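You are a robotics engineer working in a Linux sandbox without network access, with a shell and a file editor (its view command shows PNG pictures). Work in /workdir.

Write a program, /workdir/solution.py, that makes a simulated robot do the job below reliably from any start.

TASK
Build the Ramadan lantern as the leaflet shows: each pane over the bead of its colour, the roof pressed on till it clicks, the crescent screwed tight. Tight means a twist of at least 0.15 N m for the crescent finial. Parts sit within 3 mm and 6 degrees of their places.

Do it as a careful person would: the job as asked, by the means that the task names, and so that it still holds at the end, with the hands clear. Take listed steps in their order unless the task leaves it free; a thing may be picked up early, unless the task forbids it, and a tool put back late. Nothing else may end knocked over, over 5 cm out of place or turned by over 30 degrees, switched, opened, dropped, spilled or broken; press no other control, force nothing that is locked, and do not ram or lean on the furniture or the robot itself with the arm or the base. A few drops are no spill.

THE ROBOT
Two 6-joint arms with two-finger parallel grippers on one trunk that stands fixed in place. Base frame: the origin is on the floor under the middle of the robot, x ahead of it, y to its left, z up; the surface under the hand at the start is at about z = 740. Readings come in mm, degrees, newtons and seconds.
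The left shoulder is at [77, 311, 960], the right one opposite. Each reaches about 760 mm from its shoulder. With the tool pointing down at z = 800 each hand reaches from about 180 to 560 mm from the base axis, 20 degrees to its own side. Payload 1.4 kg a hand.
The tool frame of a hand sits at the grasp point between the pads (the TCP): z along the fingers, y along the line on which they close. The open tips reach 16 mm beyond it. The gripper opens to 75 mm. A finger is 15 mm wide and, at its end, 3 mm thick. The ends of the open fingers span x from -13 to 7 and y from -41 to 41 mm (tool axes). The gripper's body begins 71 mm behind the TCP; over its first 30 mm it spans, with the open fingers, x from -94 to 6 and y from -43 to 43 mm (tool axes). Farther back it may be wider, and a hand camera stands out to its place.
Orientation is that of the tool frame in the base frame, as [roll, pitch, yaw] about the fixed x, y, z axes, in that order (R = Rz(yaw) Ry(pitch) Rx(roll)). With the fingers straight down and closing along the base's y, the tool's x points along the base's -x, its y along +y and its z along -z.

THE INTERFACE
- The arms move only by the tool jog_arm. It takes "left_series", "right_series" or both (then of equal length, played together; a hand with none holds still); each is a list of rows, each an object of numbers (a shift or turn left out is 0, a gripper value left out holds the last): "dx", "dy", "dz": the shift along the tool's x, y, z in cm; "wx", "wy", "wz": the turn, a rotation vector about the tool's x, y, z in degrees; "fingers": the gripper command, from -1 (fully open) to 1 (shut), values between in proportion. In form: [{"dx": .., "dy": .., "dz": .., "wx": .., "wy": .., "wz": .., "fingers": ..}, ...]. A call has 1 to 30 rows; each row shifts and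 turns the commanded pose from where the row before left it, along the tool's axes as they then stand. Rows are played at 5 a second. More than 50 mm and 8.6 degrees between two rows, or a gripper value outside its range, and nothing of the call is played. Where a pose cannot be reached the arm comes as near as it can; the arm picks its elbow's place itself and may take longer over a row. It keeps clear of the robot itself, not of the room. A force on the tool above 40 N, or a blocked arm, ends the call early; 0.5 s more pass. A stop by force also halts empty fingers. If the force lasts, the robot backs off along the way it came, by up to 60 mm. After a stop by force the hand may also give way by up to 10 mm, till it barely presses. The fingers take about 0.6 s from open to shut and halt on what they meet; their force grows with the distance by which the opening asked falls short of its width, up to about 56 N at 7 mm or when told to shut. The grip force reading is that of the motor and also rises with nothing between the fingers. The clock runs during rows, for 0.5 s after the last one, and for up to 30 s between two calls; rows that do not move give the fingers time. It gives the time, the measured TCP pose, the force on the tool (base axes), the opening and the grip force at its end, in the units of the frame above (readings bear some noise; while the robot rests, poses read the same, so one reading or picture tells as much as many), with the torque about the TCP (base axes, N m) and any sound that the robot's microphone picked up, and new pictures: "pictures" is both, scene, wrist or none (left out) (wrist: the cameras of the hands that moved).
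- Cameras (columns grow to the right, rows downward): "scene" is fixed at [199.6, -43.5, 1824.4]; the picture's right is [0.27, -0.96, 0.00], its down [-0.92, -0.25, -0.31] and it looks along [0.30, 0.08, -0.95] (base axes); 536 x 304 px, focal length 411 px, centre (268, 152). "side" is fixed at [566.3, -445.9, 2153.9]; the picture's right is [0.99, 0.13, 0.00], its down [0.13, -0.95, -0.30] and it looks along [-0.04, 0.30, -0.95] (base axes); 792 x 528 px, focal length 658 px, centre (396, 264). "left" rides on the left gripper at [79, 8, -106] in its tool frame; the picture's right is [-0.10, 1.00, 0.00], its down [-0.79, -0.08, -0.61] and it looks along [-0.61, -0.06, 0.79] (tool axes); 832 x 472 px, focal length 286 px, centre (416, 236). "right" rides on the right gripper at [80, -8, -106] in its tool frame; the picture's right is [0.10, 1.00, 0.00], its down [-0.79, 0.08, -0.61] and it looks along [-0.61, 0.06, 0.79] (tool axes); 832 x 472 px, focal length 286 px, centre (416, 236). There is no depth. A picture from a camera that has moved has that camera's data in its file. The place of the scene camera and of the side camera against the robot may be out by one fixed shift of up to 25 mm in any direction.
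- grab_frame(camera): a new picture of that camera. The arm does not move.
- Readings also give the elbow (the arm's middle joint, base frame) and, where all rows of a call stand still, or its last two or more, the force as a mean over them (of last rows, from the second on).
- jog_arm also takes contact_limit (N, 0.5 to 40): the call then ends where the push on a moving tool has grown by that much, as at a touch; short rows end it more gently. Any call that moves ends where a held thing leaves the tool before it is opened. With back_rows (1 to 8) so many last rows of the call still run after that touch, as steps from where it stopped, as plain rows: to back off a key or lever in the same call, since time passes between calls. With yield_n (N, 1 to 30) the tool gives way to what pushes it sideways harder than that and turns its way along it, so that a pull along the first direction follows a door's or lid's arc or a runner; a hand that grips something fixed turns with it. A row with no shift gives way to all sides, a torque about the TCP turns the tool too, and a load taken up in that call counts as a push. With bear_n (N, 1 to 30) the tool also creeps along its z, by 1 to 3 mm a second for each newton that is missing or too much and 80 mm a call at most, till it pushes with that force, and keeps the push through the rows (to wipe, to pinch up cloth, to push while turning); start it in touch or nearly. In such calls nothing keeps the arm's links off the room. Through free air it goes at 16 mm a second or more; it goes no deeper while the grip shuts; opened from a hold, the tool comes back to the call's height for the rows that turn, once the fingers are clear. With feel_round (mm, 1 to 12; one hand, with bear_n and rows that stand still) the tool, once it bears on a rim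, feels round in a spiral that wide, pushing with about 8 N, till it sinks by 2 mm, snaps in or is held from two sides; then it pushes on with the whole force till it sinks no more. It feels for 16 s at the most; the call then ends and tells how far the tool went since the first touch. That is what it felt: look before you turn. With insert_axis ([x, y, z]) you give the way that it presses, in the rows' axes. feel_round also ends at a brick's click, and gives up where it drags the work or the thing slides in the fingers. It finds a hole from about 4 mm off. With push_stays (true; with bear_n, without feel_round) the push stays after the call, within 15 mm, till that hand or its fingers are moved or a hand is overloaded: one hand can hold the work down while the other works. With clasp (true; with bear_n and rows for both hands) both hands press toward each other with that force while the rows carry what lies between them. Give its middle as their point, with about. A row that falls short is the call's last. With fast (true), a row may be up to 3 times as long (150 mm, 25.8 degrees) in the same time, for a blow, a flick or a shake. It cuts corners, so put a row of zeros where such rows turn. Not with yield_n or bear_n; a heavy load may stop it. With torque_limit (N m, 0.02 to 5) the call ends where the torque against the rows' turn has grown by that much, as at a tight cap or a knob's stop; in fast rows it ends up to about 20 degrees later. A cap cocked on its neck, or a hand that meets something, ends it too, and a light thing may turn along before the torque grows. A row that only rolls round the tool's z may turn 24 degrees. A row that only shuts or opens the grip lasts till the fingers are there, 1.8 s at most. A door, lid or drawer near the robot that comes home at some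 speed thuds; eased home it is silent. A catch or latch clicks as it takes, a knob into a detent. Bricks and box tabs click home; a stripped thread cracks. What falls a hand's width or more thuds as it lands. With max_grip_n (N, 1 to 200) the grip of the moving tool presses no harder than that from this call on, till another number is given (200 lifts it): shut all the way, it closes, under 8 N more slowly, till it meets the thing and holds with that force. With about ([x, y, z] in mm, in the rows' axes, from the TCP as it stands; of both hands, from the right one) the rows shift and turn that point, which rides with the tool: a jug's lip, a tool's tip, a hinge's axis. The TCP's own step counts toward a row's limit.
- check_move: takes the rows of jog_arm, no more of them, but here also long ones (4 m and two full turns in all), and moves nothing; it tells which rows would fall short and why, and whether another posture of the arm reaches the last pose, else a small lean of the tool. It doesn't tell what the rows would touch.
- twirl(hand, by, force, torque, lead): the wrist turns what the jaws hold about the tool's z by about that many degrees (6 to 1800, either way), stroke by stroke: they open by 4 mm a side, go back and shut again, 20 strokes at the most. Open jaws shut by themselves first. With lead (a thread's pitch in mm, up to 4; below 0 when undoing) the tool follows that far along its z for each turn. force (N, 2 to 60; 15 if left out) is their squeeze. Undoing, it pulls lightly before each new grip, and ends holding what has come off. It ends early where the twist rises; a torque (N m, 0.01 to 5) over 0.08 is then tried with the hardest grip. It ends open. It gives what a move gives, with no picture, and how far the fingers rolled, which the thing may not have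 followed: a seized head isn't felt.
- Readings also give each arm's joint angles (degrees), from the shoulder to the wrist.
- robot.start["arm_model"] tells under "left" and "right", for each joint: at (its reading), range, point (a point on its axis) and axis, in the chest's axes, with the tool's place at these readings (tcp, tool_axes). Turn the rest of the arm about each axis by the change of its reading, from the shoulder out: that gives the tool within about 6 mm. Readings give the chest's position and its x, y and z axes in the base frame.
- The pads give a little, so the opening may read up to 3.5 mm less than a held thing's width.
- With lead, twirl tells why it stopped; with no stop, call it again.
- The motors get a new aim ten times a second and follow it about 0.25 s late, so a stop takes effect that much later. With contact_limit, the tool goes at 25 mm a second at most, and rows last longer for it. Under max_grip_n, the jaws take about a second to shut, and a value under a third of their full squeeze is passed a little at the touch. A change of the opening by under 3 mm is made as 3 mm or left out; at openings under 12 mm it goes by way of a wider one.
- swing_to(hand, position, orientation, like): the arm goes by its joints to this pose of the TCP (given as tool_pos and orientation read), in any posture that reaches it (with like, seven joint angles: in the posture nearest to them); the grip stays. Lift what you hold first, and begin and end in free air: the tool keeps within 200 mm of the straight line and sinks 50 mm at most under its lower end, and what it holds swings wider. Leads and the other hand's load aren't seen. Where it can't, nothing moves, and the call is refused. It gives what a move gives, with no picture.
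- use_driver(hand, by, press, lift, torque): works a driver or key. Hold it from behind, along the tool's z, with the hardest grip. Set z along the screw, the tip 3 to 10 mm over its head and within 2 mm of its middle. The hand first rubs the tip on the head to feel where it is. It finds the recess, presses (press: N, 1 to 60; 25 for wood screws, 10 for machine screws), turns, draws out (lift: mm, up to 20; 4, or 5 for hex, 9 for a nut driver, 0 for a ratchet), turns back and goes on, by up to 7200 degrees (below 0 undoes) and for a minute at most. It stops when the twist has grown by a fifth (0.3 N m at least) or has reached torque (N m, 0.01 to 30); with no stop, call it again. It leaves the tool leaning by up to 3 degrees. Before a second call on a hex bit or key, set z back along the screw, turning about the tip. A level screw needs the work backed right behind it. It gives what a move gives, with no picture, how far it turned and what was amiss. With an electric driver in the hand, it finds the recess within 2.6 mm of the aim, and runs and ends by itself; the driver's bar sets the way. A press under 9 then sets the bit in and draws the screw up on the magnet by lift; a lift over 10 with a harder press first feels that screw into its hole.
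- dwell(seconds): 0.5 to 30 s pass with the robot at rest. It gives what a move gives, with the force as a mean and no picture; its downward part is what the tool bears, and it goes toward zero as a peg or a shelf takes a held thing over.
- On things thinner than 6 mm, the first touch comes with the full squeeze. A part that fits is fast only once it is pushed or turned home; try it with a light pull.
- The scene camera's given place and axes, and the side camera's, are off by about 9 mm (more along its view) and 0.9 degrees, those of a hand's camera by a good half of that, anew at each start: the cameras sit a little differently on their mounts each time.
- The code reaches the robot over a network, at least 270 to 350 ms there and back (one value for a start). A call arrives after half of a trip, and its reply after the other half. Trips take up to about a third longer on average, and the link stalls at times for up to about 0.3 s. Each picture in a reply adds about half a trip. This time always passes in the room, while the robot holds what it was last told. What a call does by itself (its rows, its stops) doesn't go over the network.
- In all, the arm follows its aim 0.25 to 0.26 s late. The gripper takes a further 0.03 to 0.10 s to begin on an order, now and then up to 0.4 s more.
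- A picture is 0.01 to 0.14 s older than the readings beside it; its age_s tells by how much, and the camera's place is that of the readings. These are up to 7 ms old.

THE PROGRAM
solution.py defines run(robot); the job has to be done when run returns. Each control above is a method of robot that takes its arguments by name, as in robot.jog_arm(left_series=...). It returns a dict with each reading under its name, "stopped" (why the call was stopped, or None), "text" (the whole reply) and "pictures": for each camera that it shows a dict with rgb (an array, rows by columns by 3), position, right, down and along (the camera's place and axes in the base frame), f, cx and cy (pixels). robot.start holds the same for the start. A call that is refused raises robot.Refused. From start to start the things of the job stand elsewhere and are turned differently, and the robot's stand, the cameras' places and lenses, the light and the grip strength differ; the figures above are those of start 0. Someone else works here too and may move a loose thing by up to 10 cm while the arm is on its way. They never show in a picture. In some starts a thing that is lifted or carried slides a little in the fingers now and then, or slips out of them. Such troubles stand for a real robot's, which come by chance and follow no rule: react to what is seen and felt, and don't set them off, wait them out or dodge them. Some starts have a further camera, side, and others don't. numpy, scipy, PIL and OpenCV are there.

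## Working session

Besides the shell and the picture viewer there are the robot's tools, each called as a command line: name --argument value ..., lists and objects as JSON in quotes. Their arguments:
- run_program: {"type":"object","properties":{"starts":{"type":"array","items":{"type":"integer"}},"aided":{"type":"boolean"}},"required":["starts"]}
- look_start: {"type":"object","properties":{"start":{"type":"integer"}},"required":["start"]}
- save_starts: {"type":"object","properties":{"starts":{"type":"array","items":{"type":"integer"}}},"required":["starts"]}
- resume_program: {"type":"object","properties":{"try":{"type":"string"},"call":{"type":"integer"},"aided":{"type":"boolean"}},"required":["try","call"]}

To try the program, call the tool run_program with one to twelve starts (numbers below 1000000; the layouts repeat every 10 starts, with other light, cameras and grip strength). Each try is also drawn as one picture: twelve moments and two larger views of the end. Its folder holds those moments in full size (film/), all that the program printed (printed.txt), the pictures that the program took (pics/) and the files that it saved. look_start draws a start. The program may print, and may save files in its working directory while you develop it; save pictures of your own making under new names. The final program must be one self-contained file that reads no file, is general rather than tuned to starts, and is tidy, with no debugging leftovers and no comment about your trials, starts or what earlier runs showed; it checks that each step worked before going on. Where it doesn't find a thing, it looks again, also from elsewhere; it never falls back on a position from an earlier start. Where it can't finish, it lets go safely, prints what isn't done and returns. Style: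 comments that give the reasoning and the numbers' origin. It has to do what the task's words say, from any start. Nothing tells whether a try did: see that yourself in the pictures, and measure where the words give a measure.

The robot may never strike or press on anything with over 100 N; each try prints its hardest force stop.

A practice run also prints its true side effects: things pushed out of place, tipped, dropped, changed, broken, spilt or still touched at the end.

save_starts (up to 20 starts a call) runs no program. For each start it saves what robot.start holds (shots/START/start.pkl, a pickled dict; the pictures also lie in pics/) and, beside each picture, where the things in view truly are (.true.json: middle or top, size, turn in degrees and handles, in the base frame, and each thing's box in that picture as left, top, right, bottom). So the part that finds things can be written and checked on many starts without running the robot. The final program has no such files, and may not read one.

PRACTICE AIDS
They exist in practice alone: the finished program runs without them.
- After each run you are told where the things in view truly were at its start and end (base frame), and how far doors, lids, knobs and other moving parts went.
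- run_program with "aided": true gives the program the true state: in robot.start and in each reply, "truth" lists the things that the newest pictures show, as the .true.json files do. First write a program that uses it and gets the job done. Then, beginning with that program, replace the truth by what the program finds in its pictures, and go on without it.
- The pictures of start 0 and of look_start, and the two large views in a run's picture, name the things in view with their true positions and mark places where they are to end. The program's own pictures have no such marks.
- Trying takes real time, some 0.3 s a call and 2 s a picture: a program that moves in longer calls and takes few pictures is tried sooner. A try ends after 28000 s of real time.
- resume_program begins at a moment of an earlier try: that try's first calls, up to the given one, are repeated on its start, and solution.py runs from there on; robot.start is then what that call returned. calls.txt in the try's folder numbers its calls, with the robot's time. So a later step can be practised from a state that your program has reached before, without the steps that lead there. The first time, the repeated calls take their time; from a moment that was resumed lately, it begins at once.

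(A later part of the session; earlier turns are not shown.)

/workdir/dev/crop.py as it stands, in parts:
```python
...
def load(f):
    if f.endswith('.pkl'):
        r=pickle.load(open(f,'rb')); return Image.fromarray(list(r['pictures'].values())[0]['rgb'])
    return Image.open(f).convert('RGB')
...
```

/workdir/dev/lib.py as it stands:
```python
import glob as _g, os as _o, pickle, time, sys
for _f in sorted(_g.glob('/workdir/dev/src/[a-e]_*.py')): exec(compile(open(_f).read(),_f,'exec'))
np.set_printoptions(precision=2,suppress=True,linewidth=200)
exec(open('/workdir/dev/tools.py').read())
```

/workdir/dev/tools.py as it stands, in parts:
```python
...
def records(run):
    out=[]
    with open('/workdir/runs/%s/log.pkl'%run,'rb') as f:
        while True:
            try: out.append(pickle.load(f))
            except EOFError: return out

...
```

```bash
cd /workdir/runs; grep -v "TEXT head" 027_start127/out.txt | awk '/===== roof/{f=1} f' | cut -c1-150 | awk '/STATE screw/{exit} {print}' | grep -v "plan\|follow" | head -230
```

```text
#247 ===== roof
#249 spot roof 0.91 407 [510.2 -420.2 752.5 | yaw 20.2 tilt 0.5]
#250 spot roof 0.93 394 [508.1 -422.4 753.6 | yaw 19.7 tilt 0.8]
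#251 spot roof 0.88 375 [508.9 -421.1 754.1 | yaw 20.0 tilt 0.7]
#252 spot roof 0.9 369 [509.7 -420.3 754.0 | yaw 20.1 tilt 0.8]
#260 grip -0.33 46.8 [-0.4  -0.7  -0.24]
#261 turn 19.9 0
#262 held 0.87 331 True [ 0.41  0.13 -0.22 -0.1   0.32  0.13]
#263 held 0.88 330 True [ 0.46  0.13 -0.15 -0.07  0.1   0.13]
#263 lantern 0.82 245 [309.0 4.5 742.6 | yaw -20.3 tilt 0.6]
#264 held 0.89 331 True [ 0.4   0.14 -0.18 -0.08  0.2   0.15]
#264 enter 12.67 [ 0.77 -0.72 20.67  0.06  0.96  0.21]
#265 held 0.89 331 True [ 0.4   0.14 -0.18 -0.07  0.23  0.16]
#265 enter 2.05 [-0.39  0.85 10.05  0.6   0.72 -0.02]
#274 sunk 0.63 [ 0.06 -0.27 -4.37]
#275 held 0.88 331 True [ 0.4   0.14 -0.22 -0.04  0.23  0.23]
#275 enter -4.09 [-0.46 -0.2   3.91  1.13  0.64 -0.02]
#278 down 3.67 [ 0.71  0.14  3.67  1.41  0.93 -0.03]
#279 press 6 [309.23   1.93 864.68] [-3.2, -2.9, 2.5] 
#280 press 10 [308.85   1.7  864.17] [0.2, -1.5, 8.0] 
#281 press 14 [308.15   0.75 863.14] [-1.4, -0.4, 12.2] 
#282 press 18 [308.05   0.38 862.72] [-0.4, 0.2, 16.2] 
#283 press 22 [307.32  -0.09 861.49] [-2.3, -1.3, 19.1] heard: snap
#284 press 26 [306.41  -0.76 860.27] [-0.4, -0.7, 24.3] heard: snap
#288 lantern 0.88 307 [309.1 2.6 742.0 | yaw -21.0 tilt 0.1]
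#288 inspect 0.88 303 (0.69, array([ 0.02, -0.  , -0.03,  0.02, -0.  ,  0.  ]))
#288 took 106.43 7.97 535.7
#288 STATE 8
#288 ===== dome
#289 spot dome 0.95 102 [512.4 -579.8 748.4 | yaw -44.9 tilt 1.9]
#290 spot dome 0.93 90 [510.7 -578.2 747.8 | yaw -0.0 tilt 1.4]
#291 spot dome 0.86 97 [508.9 -574.2 753.6 | yaw -0.0 tilt 2.2]
#292 spot dome 0.89 97 [509.0 -573.2 754.0 | yaw 0.0 tilt 2.6]
#293 spot dome 0.88 97 [507.9 -575.9 753.9 | yaw -0.0 tilt 2.7]
#294 spot dome 0.86 97 [509.1 -573.9 754.0 | yaw -0.0 tilt 2.7]
#295 spot dome 0.87 97 [508.1 -575.7 754.1 | yaw -0.0 tilt 2.5]
#305 grip -1.0 53.6 [-0.84  0.17 -0.7 ]
#306 turn 19.61 0
#307 held 0.87 82 True [ 1.61  0.18 -0.76  0.15 -0.98 -0.22]
#307 enter 13.27 [-0.82  1.99 69.27 -0.05 -0.16  0.23]
#308 held 0.88 82 True [ 1.68  0.14 -0.85  0.22 -1.06 -0.28]
#308 enter 5.96 [ 1.57 -0.13 61.96 -0.13 -0.   -0.04]
#316 sunk 0.38 [-1.62  0.05 -8.62]
#317 held 0.91 82 True [ 1.82  0.18 -0.91  0.13 -0.77 -0.17]
#317 enter -8.91 [-1.59 -0.03 47.09  1.47  1.91 -0.35]
#320 down 0.37 [ 0.54 -0.61  0.37  0.14  0.23  0.23]
#323 lantern 0.83 321 [309.9 2.9 741.4 | yaw -21.0 tilt 0.2]
#323 inspect 0.89 74 (0.68, array([ 0.54, -0.55, -0.65,  0.17,  0.38, -0.01]))
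#323 took 83.17 8.13 603.1
#323 STATE 9
#323 ===== finial
#324 spot finial 0.9 106 [424.1 -544.4 763.1 | yaw -165.4 tilt 108.2]
#325 spot finial 0.93 102 [419.8 -538.4 767.6 | yaw -165.4 tilt 105.5]
#326 spot finial 0.73 110 [420.6 -538.4 768.8 | yaw -164.6 tilt 105.2]
#327 spot finial 0.78 105 [420.9 -537.9 769.7 | yaw -164.5 tilt 105.4]
#336 grip 0.17 24.5 [ 0.64 -0.37  5.11]
#337 turn 11.39 0
#338 held 0.72 83 True [ 1.05  0.1  -0.3   0.22  0.42 -1.25]
#339 held 0.7 85 True [ 1.17  0.11 -0.01 -0.07  2.45 -1.69]
#339 lantern 0.75 122 [307.0 10.0 741.5 | yaw -20.8 tilt 1.2]
#340 held 0.69 84 True [ 1.25  0.21  0.05  1.44  0.77 -1.58]
#340 enter 16.71 [-4.62 -2.42 24.71  2.2  -0.84  0.9 ]
#341 held 0.67 84 True [ 1.26  0.29 -0.03  1.49  0.63 -1.61]
#341 enter 4.22 [ 3.16  2.72 12.22  0.68  0.56  0.64]
#347 sunk 11.18 [-1.6  -0.37  2.18]
#348 held 0.72 84 True [ 1.24  0.3  -0.02  1.69  0.53 -1.59]
#348 enter 2.14 [-1.59 -0.36 10.14 -1.25 -0.1   1.08]
#349 held 0.7 84 True [ 1.17  0.29  0.08  1.61  0.56 -1.59]
#349 enter 5.4 [-0.35 -0.42 13.4  -0.23 -0.16 -0.04]
#353 sunk 10.86 [-0.48  0.34  1.86]
#354 held 0.7 84 True [ 1.22  0.35 -0.08  1.75  0.27 -1.66]
#354 enter 1.92 [-0.53  0.53  9.92 -1.05 -1.26  0.05]
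#355 held 0.7 83 True [ 1.12  0.26  0.08  1.57  0.26 -1.48]
#355 enter 4.94 [-0.23 -1.48 12.94 -0.16 -0.44 -0.44]
#359 sunk 10.79 [-0.6   0.26  1.79]
#360 held 0.72 83 True [ 1.09  0.32  0.09  1.74  0.31 -1.55]
#360 enter 1.76 [-0.72 -1.34  9.76 -0.85 -0.89 -0.22]
#361 held 0.72 83 True [ 1.18  0.31 -0.02  1.75  0.38 -1.59]
#361 enter 4.1 [ 0.74  0.64 12.1  -0.05 -0.27  0.08]
#367 sunk 10.91 [ 0.11 -0.64  1.91]
#368 held 0.72 83 True [ 1.11  0.32  0.01  1.84  0.13 -1.58]
#368 enter 1.81 [ 0.2   0.99  9.81 -0.45 -1.03  0.25]
#369 held 0.7 83 True [ 1.21  0.33  0.05  1.76  0.45 -1.58]
#369 enter 5.68 [ 1.58  0.13 13.68 -0.52 -0.24 -0.01]
#378 sunk 10.94 [-0.31 -0.15  1.94]
#379 held 0.69 84 True [ 1.19  0.42 -0.02  1.81  0.3  -1.67]
#379 enter 1.93 [ 1.   -0.15  9.93 -1.24 -0.97  0.17]
#380 held 0.69 83 True [ 1.04  0.37  0.19  1.62  0.25 -1.64]
#380 enter 5.13 [-1.13  0.1  13.13 -0.14 -0.43 -0.16]
#385 sunk 10.74 [-0.53 -0.21  1.74]
#386 held 0.7 83 True [ 1.15  0.3   0.07  2.04  0.13 -1.46]
#386 enter 1.88 [-1.79 -0.08  9.88 -1.26 -1.74  0.13]
#387 held 0.72 83 True [ 1.15  0.27  0.14  1.78  0.47 -1.47]
#387 enter 4.33 [-3.16 -6.41 12.33 -0.32 -0.62 -0.52]
#388 held 0.71 83 True [ 1.15  0.37  0.24  1.68  0.7  -1.6 ]
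#388 enter 7.33 [ 3.2  -0.02 15.33 -0.34  0.27 -0.  ]
#393 sunk 10.96 [-2.17 -0.39  1.96]
#394 held 0.72 83 True [ 1.08  0.27  0.11  2.    0.28 -1.45]
#394 enter 1.91 [-2.3  -3.17  9.91 -0.96 -0.68  0.76]
#395 held 0.71 84 True [ 1.23  0.4  -0.07  1.54  0.34 -1.75]
#395 enter 4.39 [ 0.8   3.66 12.39  0.12  0.08 -0.25]
#401 sunk 10.89 [0.02 0.28 1.89]
#402 held 0.69 83 True [ 1.13  0.38  0.08  1.87  0.33 -1.6 ]
#402 enter 1.75 [ 0.29  3.16  9.75 -1.02 -0.76  0.05]
#403 held 0.7 83 True [ 1.13  0.23  0.04  1.84  0.4  -1.39]
#403 enter 3.47 [ 0.54  1.27 11.47 -0.3  -0.73 -0.14]
#410 sunk 11.14 [-1.42 -0.07  2.14]
#411 held 0.7 83 True [ 0.98  0.33  0.17  1.85  0.04 -1.49]
#411 enter 1.92 [-1.53 -0.08  9.92 -0.26 -0.89 -0.02]
#412 held 0.7 84 True [ 1.15  0.48  0.16  1.77  0.49 -1.71]
finial: it would not go in; trying again
#414 turn 11.53 0
#415 held 0.7 83 True [ 1.11  0.25  0.32  1.76  0.87 -1.39]
#416 held 0.64 84 True [ 1.34  0.25  0.46  1.47  2.63 -1.7 ]
#416 lantern 0.8 99 [307.1 9.8 740.8 | yaw -20.8 tilt 1.2]
#417 held 0.59 75 False [-0.  0.  0.  0.  0.  0.]
#417 lantern 0.84 670 [304.8 2.4 738.2 | yaw -20.6 tilt 0.6]
finial: the lantern is not where it was; trying again
#419 turn 13.94 0
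#420 held 0.7 78 True [ 0.08 -0.09 -0.27 -0.52 -1.5   0.26]
#421 held 0.7 78 True [ 0.12 -0.04 -0.03 -0.92 -0.19  0.04]
#421 lantern 0.84 178 [306.4 10.5 741.0 | yaw -21.0 tilt 1.3]
#422 held 0.69 77 True [ 0.5  -0.11 -0.65 -0.12 -1.27  0.26]
#422 enter 16.84 [-2.75  0.63 24.84  1.69 -0.66  0.47]
#423 held 0.66 77 True [ 0.14 -0.11 -0.31 -0.18 -1.56  0.2 ]
#423 enter 2.94 [-1.4  -0.33 10.94  1.14 -0.16 -0.34]
#434 sunk 11.51 [-0.64 -0.26  2.51]
#435 held 0.67 76 True [ 0.16 -0.18 -0.58 -0.58 -1.74  0.42]
#435 enter 2.62 [-0.62  0.01 10.62 -0.46 -0.96 -0.56]
#436 held 0.71 76 True [ 0.15 -0.21 -0.41 -0.26 -1.59  0.35]
#436 enter 3.49 [-1.91 -5.79 11.49  0.2  -0.92  0.11]
#437 held 0.69 79 True [ 0.22 -0.11 -0.44 -0.38 -1.63  0.27]
#437 enter 5.33 [ 2.32  4.83 13.33 -0.24  0.14  0.08]
#447 sunk 11.65 [-0.83 -0.41  2.65]
#448 held 0.69 77 True [ 0.38 -0.09 -0.58  0.29 -1.67  0.15]
#448 enter 2.74 [-3.93 -5.01 10.74 -0.7  -0.52  1.36]
#449 held 0.68 77 True [ 0.12 -0.11 -0.36 -0.56 -1.07  0.38]
#449 enter 6.92 [ 2.95  1.87 14.92 -1.17  0.63 -0.71]
#455 sunk 11.28 [-1.53  0.21  2.28]
#456 held 0.7 76 True [-0.18 -0.14 -0.4  -0.79 -2.1   0.42]
#456 enter 1.9 [-1.64 -1.1   9.9  -0.99 -0.38 -0.41]
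#457 held 0.66 77 True [ 0.22 -0.06 -0.62 -0.25 -1.94  0.27]
#457 enter 6.73 [ 0.86  0.31 14.73 -0.33 -0.27  0.75]
#464 sunk 11.7 [-0.5  -0.34  2.7 ]
#465 held 0.69 78 True [ 0.28 -0.18 -0.73 -0.04 -2.02  0.47]
#465 enter 2.79 [-0.34  1.36 10.79 -0.63 -1.8   0.74]
#466 held 0.7 78 True [ 0.03 -0.15 -0.37 -0.79 -1.56  0.36]
#466 enter 6.24 [-3.39 -4.82 14.24 -0.31 -0.03 -1.15]
#474 sunk 8.86 [-0.73 -0.25 -0.15]
#475 held 0.7 78 True [ 0.   -0.12 -0.55 -0.42 -1.91  0.37]
#475 enter 0.65 [ 0.92 -0.24  8.65 -0.48 -1.64 -1.17]
#476 held 0.69 79 True [ 0.11 -0.12 -0.3  -0.89 -1.05  0.37]
#476 enter 7.64 [-0.46 -0.05 15.64 -1.31  0.16 -0.5 ]
#481 sunk 10.1 [ 1.03 -0.2   1.1 ]
#482 held 0.65 78 True [ 0.12 -0.13 -0.51 -0.22 -1.9   0.3 ]
#482 enter 1.22 [ 0.09 -0.11  9.22 -0.79 -1.76  0.07]
#483 held 0.68 83 False [-0.  0.  0.  0.  0.  0.]
#483 enter 5.9 [-1.4  -1.9  13.9   2.58  0.62  2.83]
#484 held 0.71 84 True [ 0.24  0.23 -0.28  1.83  0.26 -0.45]
#484 enter 5.55 [ 1.3   1.16 13.55 -0.33  0.19  1.94]
#491 sunk 11.75 [-0.   -1.15  2.75]
#492 held 0.72 84 True [ 0.49  0.2  -0.31  2.12  0.74 -0.37]
#492 enter 2.24 [-2.88 -8.42 10.24 -1.8  -1.15  2.54]
#493 held 0.7 85 True [ 0.35  0.17 -0.09  1.99  1.13 -0.3 ]
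#493 enter 9.49 [ 1.43  6.57 17.49 -1.12  0.6  -0.07]
#494 held 0.69 84 True [ 0.2   0.16 -0.01  1.94  0.68 -0.27]
#494 enter 6.16 [-2.16 -0.13 14.16  0.36 -0.68 -0.34]
#504 sunk 3.57 [-0.37 -0.37 -5.43]
#505 held 0.72 86 True [ 0.43  0.21 -0.29  1.79  1.18 -2.64]
#505 enter -5.39 [ 1.71  6.96  2.61 -1.55  0.85  0.46]
#506 held 0.66 86 True [ 0.47  0.2  -0.42  1.43  1.74 -1.83]
finial: it would not go in; trying again
#508 turn 12.46 0
#510 held 0.65 84 True [ 0.16  0.4  -0.05  0.71  2.34 -2.25]
#511 held 0.7 84 True [-0.25  0.2   0.74  1.48  2.83 -1.86]
#511 lantern 0.62 124 [294.0 8.1 741.3 | yaw -21.1 tilt 1.2]
#512 held 0.67 84 True [-0.14  0.36  0.3   1.19  2.27 -2.13]
#512 enter 13.58 [-0.52  0.14 21.58  2.29  0.95 -0.3 ]
#513 held 0.66 84 True [ 0.25  0.37 -0.16  0.73  2.42 -2.2 ]
#513 enter 2.84 [ 1.45  0.18 10.84  1.49  0.34 -0.1 ]
#526 sunk 1.12 [-0.32  0.06 -7.88]
#527 held 0.67 84 True [ 0.49  0.22 -0.55  0.67  2.43 -2.06]
#527 enter -7.5 [-0.14  0.32  0.5  -0.05  3.26 -0.35]
#527 down 0.5 [-0.14  0.32  0.5  -0.05  3.26 -0.35]
#530 lantern 0.85 187 [312.0 4.2 739.8 | yaw -21.0 tilt 0.4]
#530 inspect 0.35 107 (0.06, array([-0.02,  0.1 , -7.43, -0.1 , -0.02, 85.65]))
#531 lantern 0.9 232 [310.4 3.7 740.4 | yaw -21.3 tilt 0.4]
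#531 inspect 0.22 107 (0.0, array([ 0.11,  0.22,  2.19, -0.18,  0.1 , 86.36]))
#532 lantern 0.87 263 [311.7 2.6 740.6 | yaw -21.2 tilt 0.5]
#532 inspect 0.19 106 (0.0, array([  0.95,   0.25,  24.98,   0.37,   0.48, 129.4 ]))
#533 lantern 0.82 588 [308.5 2.0 741.1 | yaw -21.1 tilt 0.2]
finial: it is not in its place; trying again
#536 spot finial 0.64 69 [301.5 -156.7 756.2 | yaw 44.6 tilt 88.7]
#537 spot finial 0.21 66 [316.0 -98.5 743.7 | yaw -17.8 tilt 2.2]
#538 spot finial 0.0 0 
#539 TEXT the left forearm leant on something, up to 8 N / head pan, tilt: [-15.4, 53.1]
#539 spot finial 0.0 0 
#540 TEXT the left forearm leant on something, up to 11 N / head pan, tilt: [-15.4, 53.1]
#540 spot finial 0.61 68 [356.8 54.9 744.2 | yaw 67.4 tilt 13.1]
#541 spot finial 0.56 65 [352.6 53.0 763.3 | yaw -77.4 tilt 97.1]
#542 spot finial 0.94 113 [233.0 110.3 757.3 | yaw 117.9 tilt 92.2]
#543 spot finial 0.94 113 [234.1 102.1 750.3 | yaw 119.0 tilt 91.3]
#544 spot finial 0.93 112 [230.7 104.8 749.8 | yaw 116.6 tilt 92.6]
#545 spot finial 0.91 112 [231.2 105.1 750.6 | yaw 116.0 tilt 93.7]
#552 grip 0.68 24.1 [-0.22  0.13  7.64]
#553 turn 18.21 0
#555 held 0.92 81 True [ 1.26 -0.32  0.28  0.1  -2.03  0.23]
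#556 held 0.9 80 True [ 1.36  0.01  0.32 -0.19 -2.41  0.78]
#556 lantern 0.89 153 [301.7 1.6 740.9 | yaw -20.3 tilt 0.5]
#557 held 0.92 80 True [ 1.15 -0.09  0.25 -0.22 -1.67  0.68]
#557 enter 20.56 [ 0.71  1.73 28.56 -0.05 -0.94  0.37]
#558 held 0.91 81 True [ 1.29 -0.11  0.2  -0.21 -1.92  0.59]
#558 enter 2.94 [-1.67  0.09 10.94  1.11 -0.38  0.09]
#570 sunk 1.5 [-0.82 -0.98 -7.5 ]
#571 held 0.92 80 True [ 1.42 -0.01  0.27 -0.38 -2.82  1.04]
#571 enter -7.66 [-0.02 -0.98  0.34  0.86 -0.5   0.87]
#571 down 0.32 [-0.02 -0.98  0.34  0.86 -0.5   0.87]
#574 lantern 0.89 202 [302.6 -0.2 740.4 | yaw -21.1 tilt 0.5]
#574 inspect 0.91 108 (0.76, array([-0.05, -0.06,  0.33,  0.1 , -0.14,  5.74]))
#574 took 670.84 52.14 1043.0
```

```bash
cd /workdir/dev; cat ov.py; python - <<'E'
from lib import *
R=records('027_start127')
for r in R:
    if r['kind']=='call' and 533<=r['call']<=541:
        rep=r['rep']; print(r['call'],r['name'],[k for k in r['args']], rep['left_tool_pos'],rep['left_orientation'],rep['left_elbow'],rep['left_joint angles'],rep['right_tool_pos'])
print([r for r in R if r['kind']=='call' and r['call']==539][0]['rep']['text'][:1500])
print([r for r in R if r['kind']=='call' and r['call']==3][0]['rep']['text'][:1000])
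E
grep -c "head pan" ../runs/027*/out.txt; grep -h "leant" ../runs/*/out.txt | sort | uniq -c
```

```text
# ov.py run scale ncol call[,call..] [name filter]: overlays of the last fit of each (call, shape)
from lib import *
run,sc,nc=sys.argv[1],float(sys.argv[2]),int(sys.argv[3]); calls=[int(c) for c in sys.argv[4].split(',')]; flt=sys.argv[5] if len(sys.argv)>5 else ''
R=records(run); ims=[]
def shape_of(r):
    if r.get('shape'): s=copy.copy(FRAME); s.__dict__=shapes[r['shape']]; return s
    return {s.name:s for s in (FRAME,ROOF,DOME,FINIAL,CANDLE,*PANES.values())}[r['name']]
shapes={r['key']:r['data'] for r in R if r['kind']=='shape'}
for c in calls:
    F=[r for r in R if r['kind']=='fit' and r['call']==c and r['name']!='hand' and flt in r['name']]; best={}
    for r in F:
        if r['name'] not in best or r['score']>=best[r['name']]['score']-.02: best[r['name']]=r
    if not best: continue
    for r in best.values(): print(c,r['name'],r['caller'],round(r['score'],2),r['count'],show(r['pose']))
    im=overlay(view_of(run,F[-1]),[(shape_of(r),r['pose']) for r in best.values()],sc=sc); cv2.putText(im,str(c),(3,14),0,.5,(255,255,255)); ims.append(im)
sheet(ims,nc,'../pics/m.png')
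533 jog_arm ['right_series', 'pictures'] [261.7, 360.7, 1032.6] [179.6, 21.6, -179.6] [-13.9, 276.1, 1204.9] [-18.1, -21.8, 0.0, 110.1, 71.0, 83.9, -16.5] [227.9, -98.5, 1023.5]
534 jog_arm ['right_series'] [261.7, 360.7, 1032.6] [179.6, 21.6, -179.6] [-13.9, 276.1, 1204.9] [-18.1, -21.8, 0.0, 110.1, 71.0, 83.9, -16.5] [227.9, -98.8, 1049.7]
535 jog_arm ['right_series'] [261.7, 360.7, 1032.6] [179.6, 21.6, -179.6] [-13.9, 276.1, 1204.9] [-18.2, -21.8, 0.0, 110.1, 71.0, 83.9, -16.5] [256.3, -356.5, 1027.6]
536 jog_arm ['left_series', 'pictures'] [235.1, 79.5, 996.1] [-179.7, 20.9, 129.5] [51.1, 312.0, 1221.9] [51.4, -7.6, 0.0, 108.0, 58.7, 90.1, 0.9] [257.1, -357.0, 1028.1]
537 jog_arm ['left_series', 'pictures'] [251.0, -61.9, 998.6] [-179.8, 15.3, 118.7] [126.1, 175.9, 1195.0] [62.1, 27.1, 0.0, 66.0, 71.6, 90.0, 0.7] [257.4, -357.1, 1028.4]
538 jog_arm ['left_series', 'pictures'] [411.6, 325.7, 966.3] [179.9, 20.1, -174.8] [118.9, 304.1, 1221.1] [-4.1, 8.6, 0.0, 98.4, 52.9, 90.5, 1.0] [257.4, -357.5, 1028.6]
539 jog_arm ['left_series', 'pictures'] [422.8, 445.9, 968.3] [179.9, 18.2, -157.3] [157.9, 339.0, 1209.9] [-21.8, 18.8, 0.0, 84.8, 58.1, 90.4, 0.8] [257.5, -357.7, 1028.5]
540 jog_arm ['left_series', 'pictures'] [428.3, 173.4, 971.9] [-179.7, 20.3, 161.9] [149.9, 269.1, 1213.1] [18.9, 16.6, 0.0, 87.2, 55.9, 90.0, 0.7] [257.6, -357.8, 1028.6]
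541 jog_arm ['left_series', 'pictures'] [315.9, 95.5, 965.1] [179.9, 15.0, 142.2] [104.1, 265.0, 1222.0] [38.7, 7.8, 0.0, 98.9, 58.3, 90.4, 0.9] [257.6, -357.9, 1028.7]
time: 960.5
left_tool_pos: [422.8, 445.9, 968.3]
left_orientation: [179.9, 18.2, -157.3]
left_ft_force: [-4.8, -4.2, -1.3]
left_wrist_torque: [-0.06, 0.1, -0.02]
left_width: 6.1
left_finger_force: 0.1
left_joint angles: [-21.8, 18.8, 0.0, 84.8, 58.1, 90.4, 0.8]
left_elbow: [157.9, 339.0, 1209.9]
right_tool_pos: [257.5, -357.7, 1028.5]
right_orientation: [179.4, 17.4, -178.1]
right_ft_force: [-0.5, 0.6, -1.1]
right_wrist_torque: [0.0, 0.06, 0.0]
right_width: 5.8
right_finger_force: 0.0
right_joint angles: [-17.4, -19.1, 0.0, 108.7, 74.1, 83.8, -18.5]
right_elbow: [-3.1, -279.9, 1209.0]
left joints allow a turn about the tool's z of: [120.0, -120.0]
the left forearm leant on something, up to 8 N
chest position: [-0.2, -0.1, 960.0]
chest axes: [[1.0, 0.0, 0.0001], [0.0, 1.0, 0.0003], [-0.0001, -0.0003, 1.0]]
head pan, tilt: [-15.4, 53.1]
time: 7.3
left_tool_pos: [259.0, 359.5, 1028.9]
left_orientation: [179.9, 19.9, -179.9]
left_ft_force: [0.6, 0.8, 0.3]
left_wrist_torque: [0.03, -0.01, -0.02]
left_width: 74.9
left_finger_force: 0.0
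left_joint angles: [-17.8, -21.0, 0.0, 110.1, 71.9, 84.2, -16.6]
left_elbow: [-10.9, 277.1, 1206.0]
right_tool_pos: [377.7, -116.6, 1023.5]
right_orientation: [-179.9, 22.6, -149.6]
right_ft_force: [-1.4, -1.3, -1.3]
right_wrist_torque: [0.01, -0.01, -0.03]
right_width: 6.5
right_finger_force: 0.0
right_joint angles: [30.0, 10.2, 0.0, 83.9, 63.3, 90.0, -0.3]
right_elbow: [118.0, -267.0, 1220.0]
right joints allow a turn about the tool's z of: [120.0, -120.0]
chest position: [-0.1, 0.1, 960.0]
chest axes: [[1.0, 0.0, 0.0], [0.0, 1.0, 0.0], [0.0, 0.0, 1.0]]
head pan, tilt: [-15.4, 53.1]
../runs/027_start120/out.txt:0
../runs/027_start121/out.txt:0
../runs/027_start122/out.txt:0
../runs/027_start123/out.txt:0
../runs/027_start125/out.txt:0
../runs/027_start127/out.txt:570
      1 #539 TEXT the left forearm leant on something, up to 8 N / head pan, tilt: [-15.4, 53.1]
      1 #540 TEXT the left forearm leant on something, up to 11 N / head pan, tilt: [-15.4, 53.1]
```

```bash
cd /workdir/dev; python ov.py 027_start127 2 3 339,340,348,387,492,527 2>&1 | tail -3; ls ../runs/027_start127 | grep -v "^v"; ls ../runs/027_start127/film
```

```text
492 frame follow_lantern 0.84 22 [305.9 7.1 740.8 | yaw -21.0 tilt 0.4]
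527 finial view 0.68 84 [293.8 7.8 964.1 | yaw 83.1 tilt 3.4]
527 frame follow_lantern 0.48 25 [294.8 9.4 741.4 | yaw -20.6 tilt 0.3]
calls.txt
film
film.png
log.pkl
out.txt
pics
printed.txt
solution.py
state_0.pkl
state_1.pkl
state_2.pkl
state_3.pkl
state_4.pkl
state_5.pkl
state_6.pkl
state_7.pkl
state_8.pkl
state_9.pkl
state_screw.pkl
00_0s.png
01_42s.png
02_82s.png
03_121s.png
04_176s.png
05_245s.png
06_377s.png
07_525s.png
08_685s.png
09_802s.png
10_936s.png
11_1086s.png
```

View /workdir/pics/m.png

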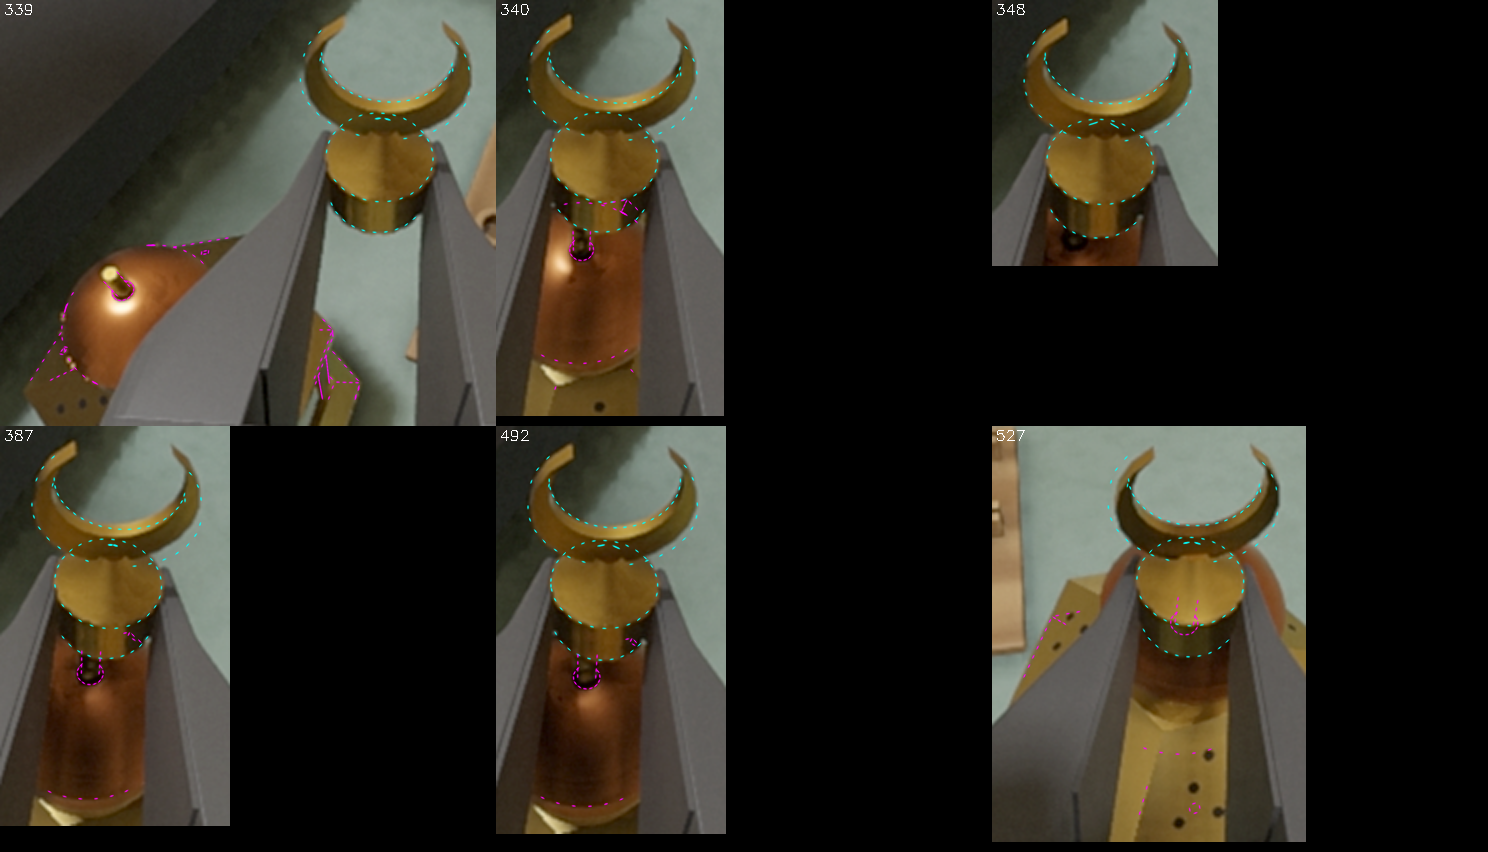

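View /workdir/runs/027_start127/film/10_936s.png

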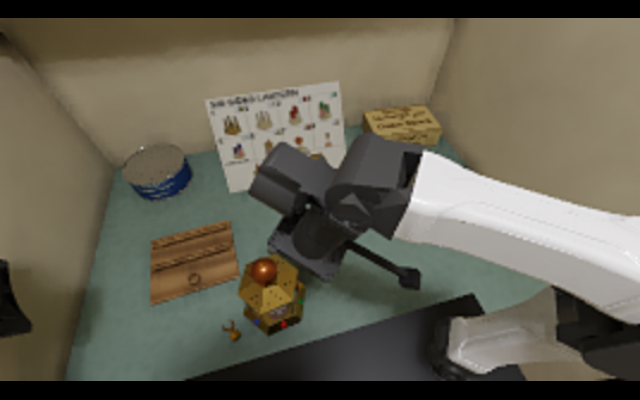

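```bash
cd /workdir; ls runs/027_start127/pics | head; ls shots; python - <<'E'
import cv2,numpy as np,glob
ims=[cv2.imread('runs/027_start127/film/%s'%f) for f in ('00_0s.png','03_121s.png')]
P=sorted(glob.glob('runs/027_start127/pics/000*png')); print(P)
ims+=[cv2.imread(p) for p in P]
w=900; ims=[cv2.resize(i,(w,int(i.shape[0]*w/i.shape[1]))) for i in ims]
h=max(i.shape[0] for i in ims); W=np.zeros((h*((len(ims)+1)//2),2*w,3),np.uint8)
for k,i in enumerate(ims): W[k//2*h:k//2*h+i.shape[0],k%2*w:k%2*w+w]=i
cv2.imwrite('pics/m.png',W)
E
```

```text
000_left.json
000_left.png
000_right.json
000_right.png
000_scene.json
000_scene.png
000_side.json
000_side.png
003_right.json
003_right.png
0
1
10
11
12
13
14
15
16
17
18
19
2
27
28
3
37
38
4
47
48
5
57
58
6
67
7
77
8
87
9
97
['runs/027_start127/pics/000_left.png', 'runs/027_start127/pics/000_right.png', 'runs/027_start127/pics/000_scene.png', 'runs/027_start127/pics/000_side.png']
```

View /workdir/pics/m.png

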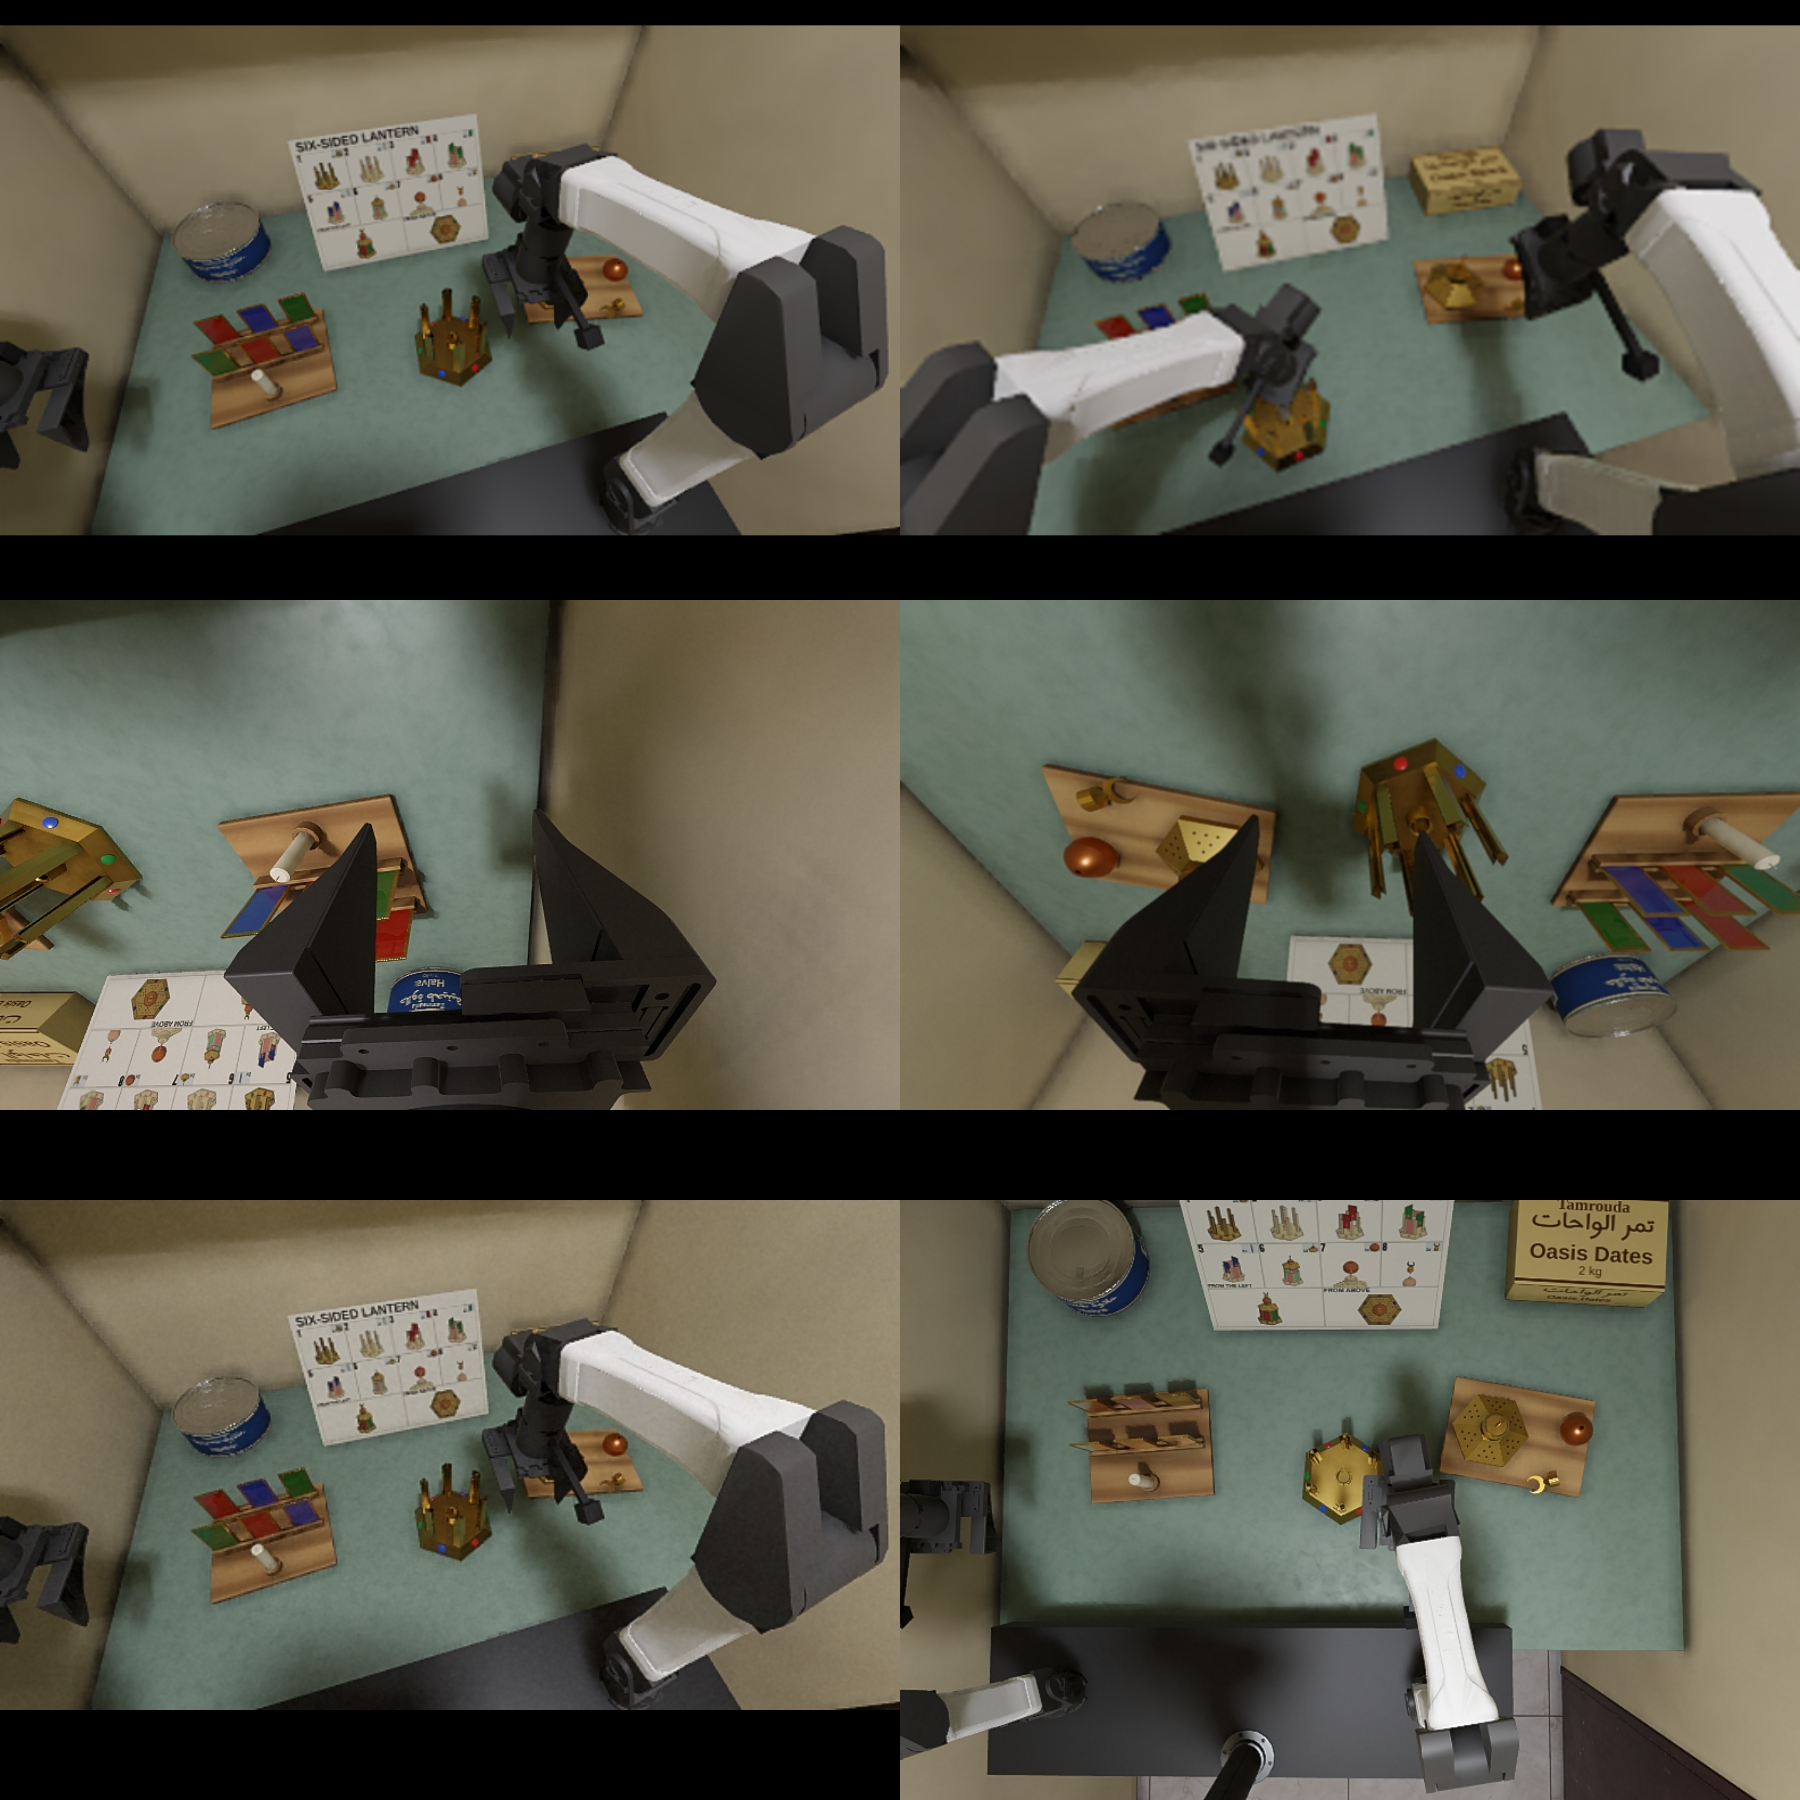

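```bash
cd /workdir; python - <<'E'
import cv2,numpy as np,glob,pickle,json
ims=[]
for s in range(10):
    st=pickle.load(open('shots/%d/start.pkl'%s,'rb'))
    T=json.load(open('shots/%d/pics/000_scene.true.json'%s))['things']
    P=[(t['name'][:12],[round(x) for x in t['centre'][:2]]) for t in T if any(k in t['name'] for k in ('frame','candle','dome','finial','roof','rack','board'))]
    ys=[t['centre'][1] for t in T if 'pane' in t['name'] and 'rack' not in t['name']]
    print(s,st['left_tool_pos'],st['right_tool_pos'],P,round(min(ys)),round(max(ys)))
    im=cv2.imread('shots/%d/pics/000_scene.png'%s); im=cv2.resize(im,(536,304)); cv2.putText(im,str(s),(5,20),0,.7,(255,255,255),2); ims.append(im)
W=np.zeros((304*4,536*3,3),np.uint8)
for k,i in enumerate(ims): W[k//3*304:k//3*304+304,k%3*536:k%3*536+536]=i
cv2.imwrite('pics/m.png',W)
E
```

```text
0 [261.4, 469.5, 972.8] [301.0, -142.1, 1020.4] [('lantern fram', [550, 26]), ('tall wax can', [460, 317]), ('copper dome', [562, -397]), ('lantern roof', [512, -251]), ('crescent fin', [427, -448]), ('roof board', [493, -281]), ('pane board', [529, 327])] 251 412
1 [249.4, 478.9, 1020.7] [274.8, -444.5, 972.1] [('lantern fram', [557, 27]), ('tall wax can', [405, 374]), ('copper dome', [504, -382]), ('lantern roof', [492, -185]), ('crescent fin', [432, -379]), ('pane board', [475, 373]), ('roof board', [495, -237])] 296 449
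2 [261.7, 465.8, 972.2] [316.2, -106.7, 974.6] [('lantern fram', [526, -15]), ('tall wax can', [459, 323]), ('copper dome', [436, -422]), ('lantern roof', [486, -247]), ('crescent fin', [510, -383]), ('roof board', [535, -300]), ('pane board', [529, 331])] 255 413
3 [262.8, 464.4, 973.3] [251.1, -104.6, 1020.6] [('lantern fram', [564, -31]), ('tall wax can', [406, 275]), ('copper dome', [515, -321]), ('lantern roof', [401, -477]), ('crescent fin', [378, -323]), ('pane board', [475, 287]), ('roof board', [485, -346])] 212 374
4 [265.0, 461.4, 971.8] [302.4, -139.2, 974.4] [('lantern fram', [516, -16]), ('tall wax can', [412, 324]), ('copper dome', [518, -421]), ('lantern roof', [396, -270]), ('crescent fin', [384, -438]), ('roof board', [485, -300]), ('pane board', [482, 331])] 254 412
5 [299.0, 404.2, 970.4] [334.5, -319.7, 974.3] [('lantern fram', [521, -134]), ('tall wax can', [452, 175]), ('copper dome', [596, -596]), ('lantern roof', [465, -392]), ('crescent fin', [426, -553]), ('roof board', [535, -450]), ('pane board', [522, 174])] 97 250
6 [268.0, 456.5, 972.5] [339.6, -200.3, 974.2] [('lantern fram', [557, 13]), ('tall wax can', [408, 305]), ('copper dome', [530, -418]), ('lantern roof', [393, -300]), ('crescent fin', [415, -485]), ('roof board', [489, -359]), ('pane board', [478, 299])] 218 376
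7 [297.8, 400.9, 996.9] [347.8, -234.3, 1002.9] [('lantern fram', [420, -155]), ('tall wax can', [412, 203]), ('copper dome', [504, -575]), ('lantern roof', [505, -421]), ('crescent fin', [410, -515]), ('pane board', [482, 208]), ('roof board', [496, -473])] 132 289
8 [295.0, 412.7, 972.9] [220.1, -508.4, 996.4] [('lantern fram', [464, -145]), ('tall wax can', [406, 188]), ('copper dome', [549, -572]), ('lantern roof', [436, -395]), ('crescent fin', [576, -412]), ('pane board', [476, 194]), ('roof board', [482, -452])] 118 276
9 [274.9, 449.5, 972.5] [300.2, -142.9, 974.2] [('lantern fram', [527, -68]), ('tall wax can', [411, 290]), ('copper dome', [508, -488]), ('lantern roof', [517, -289]), ('crescent fin', [408, -404]), ('pane board', [481, 301]), ('roof board', [501, -339])] 225 387
```

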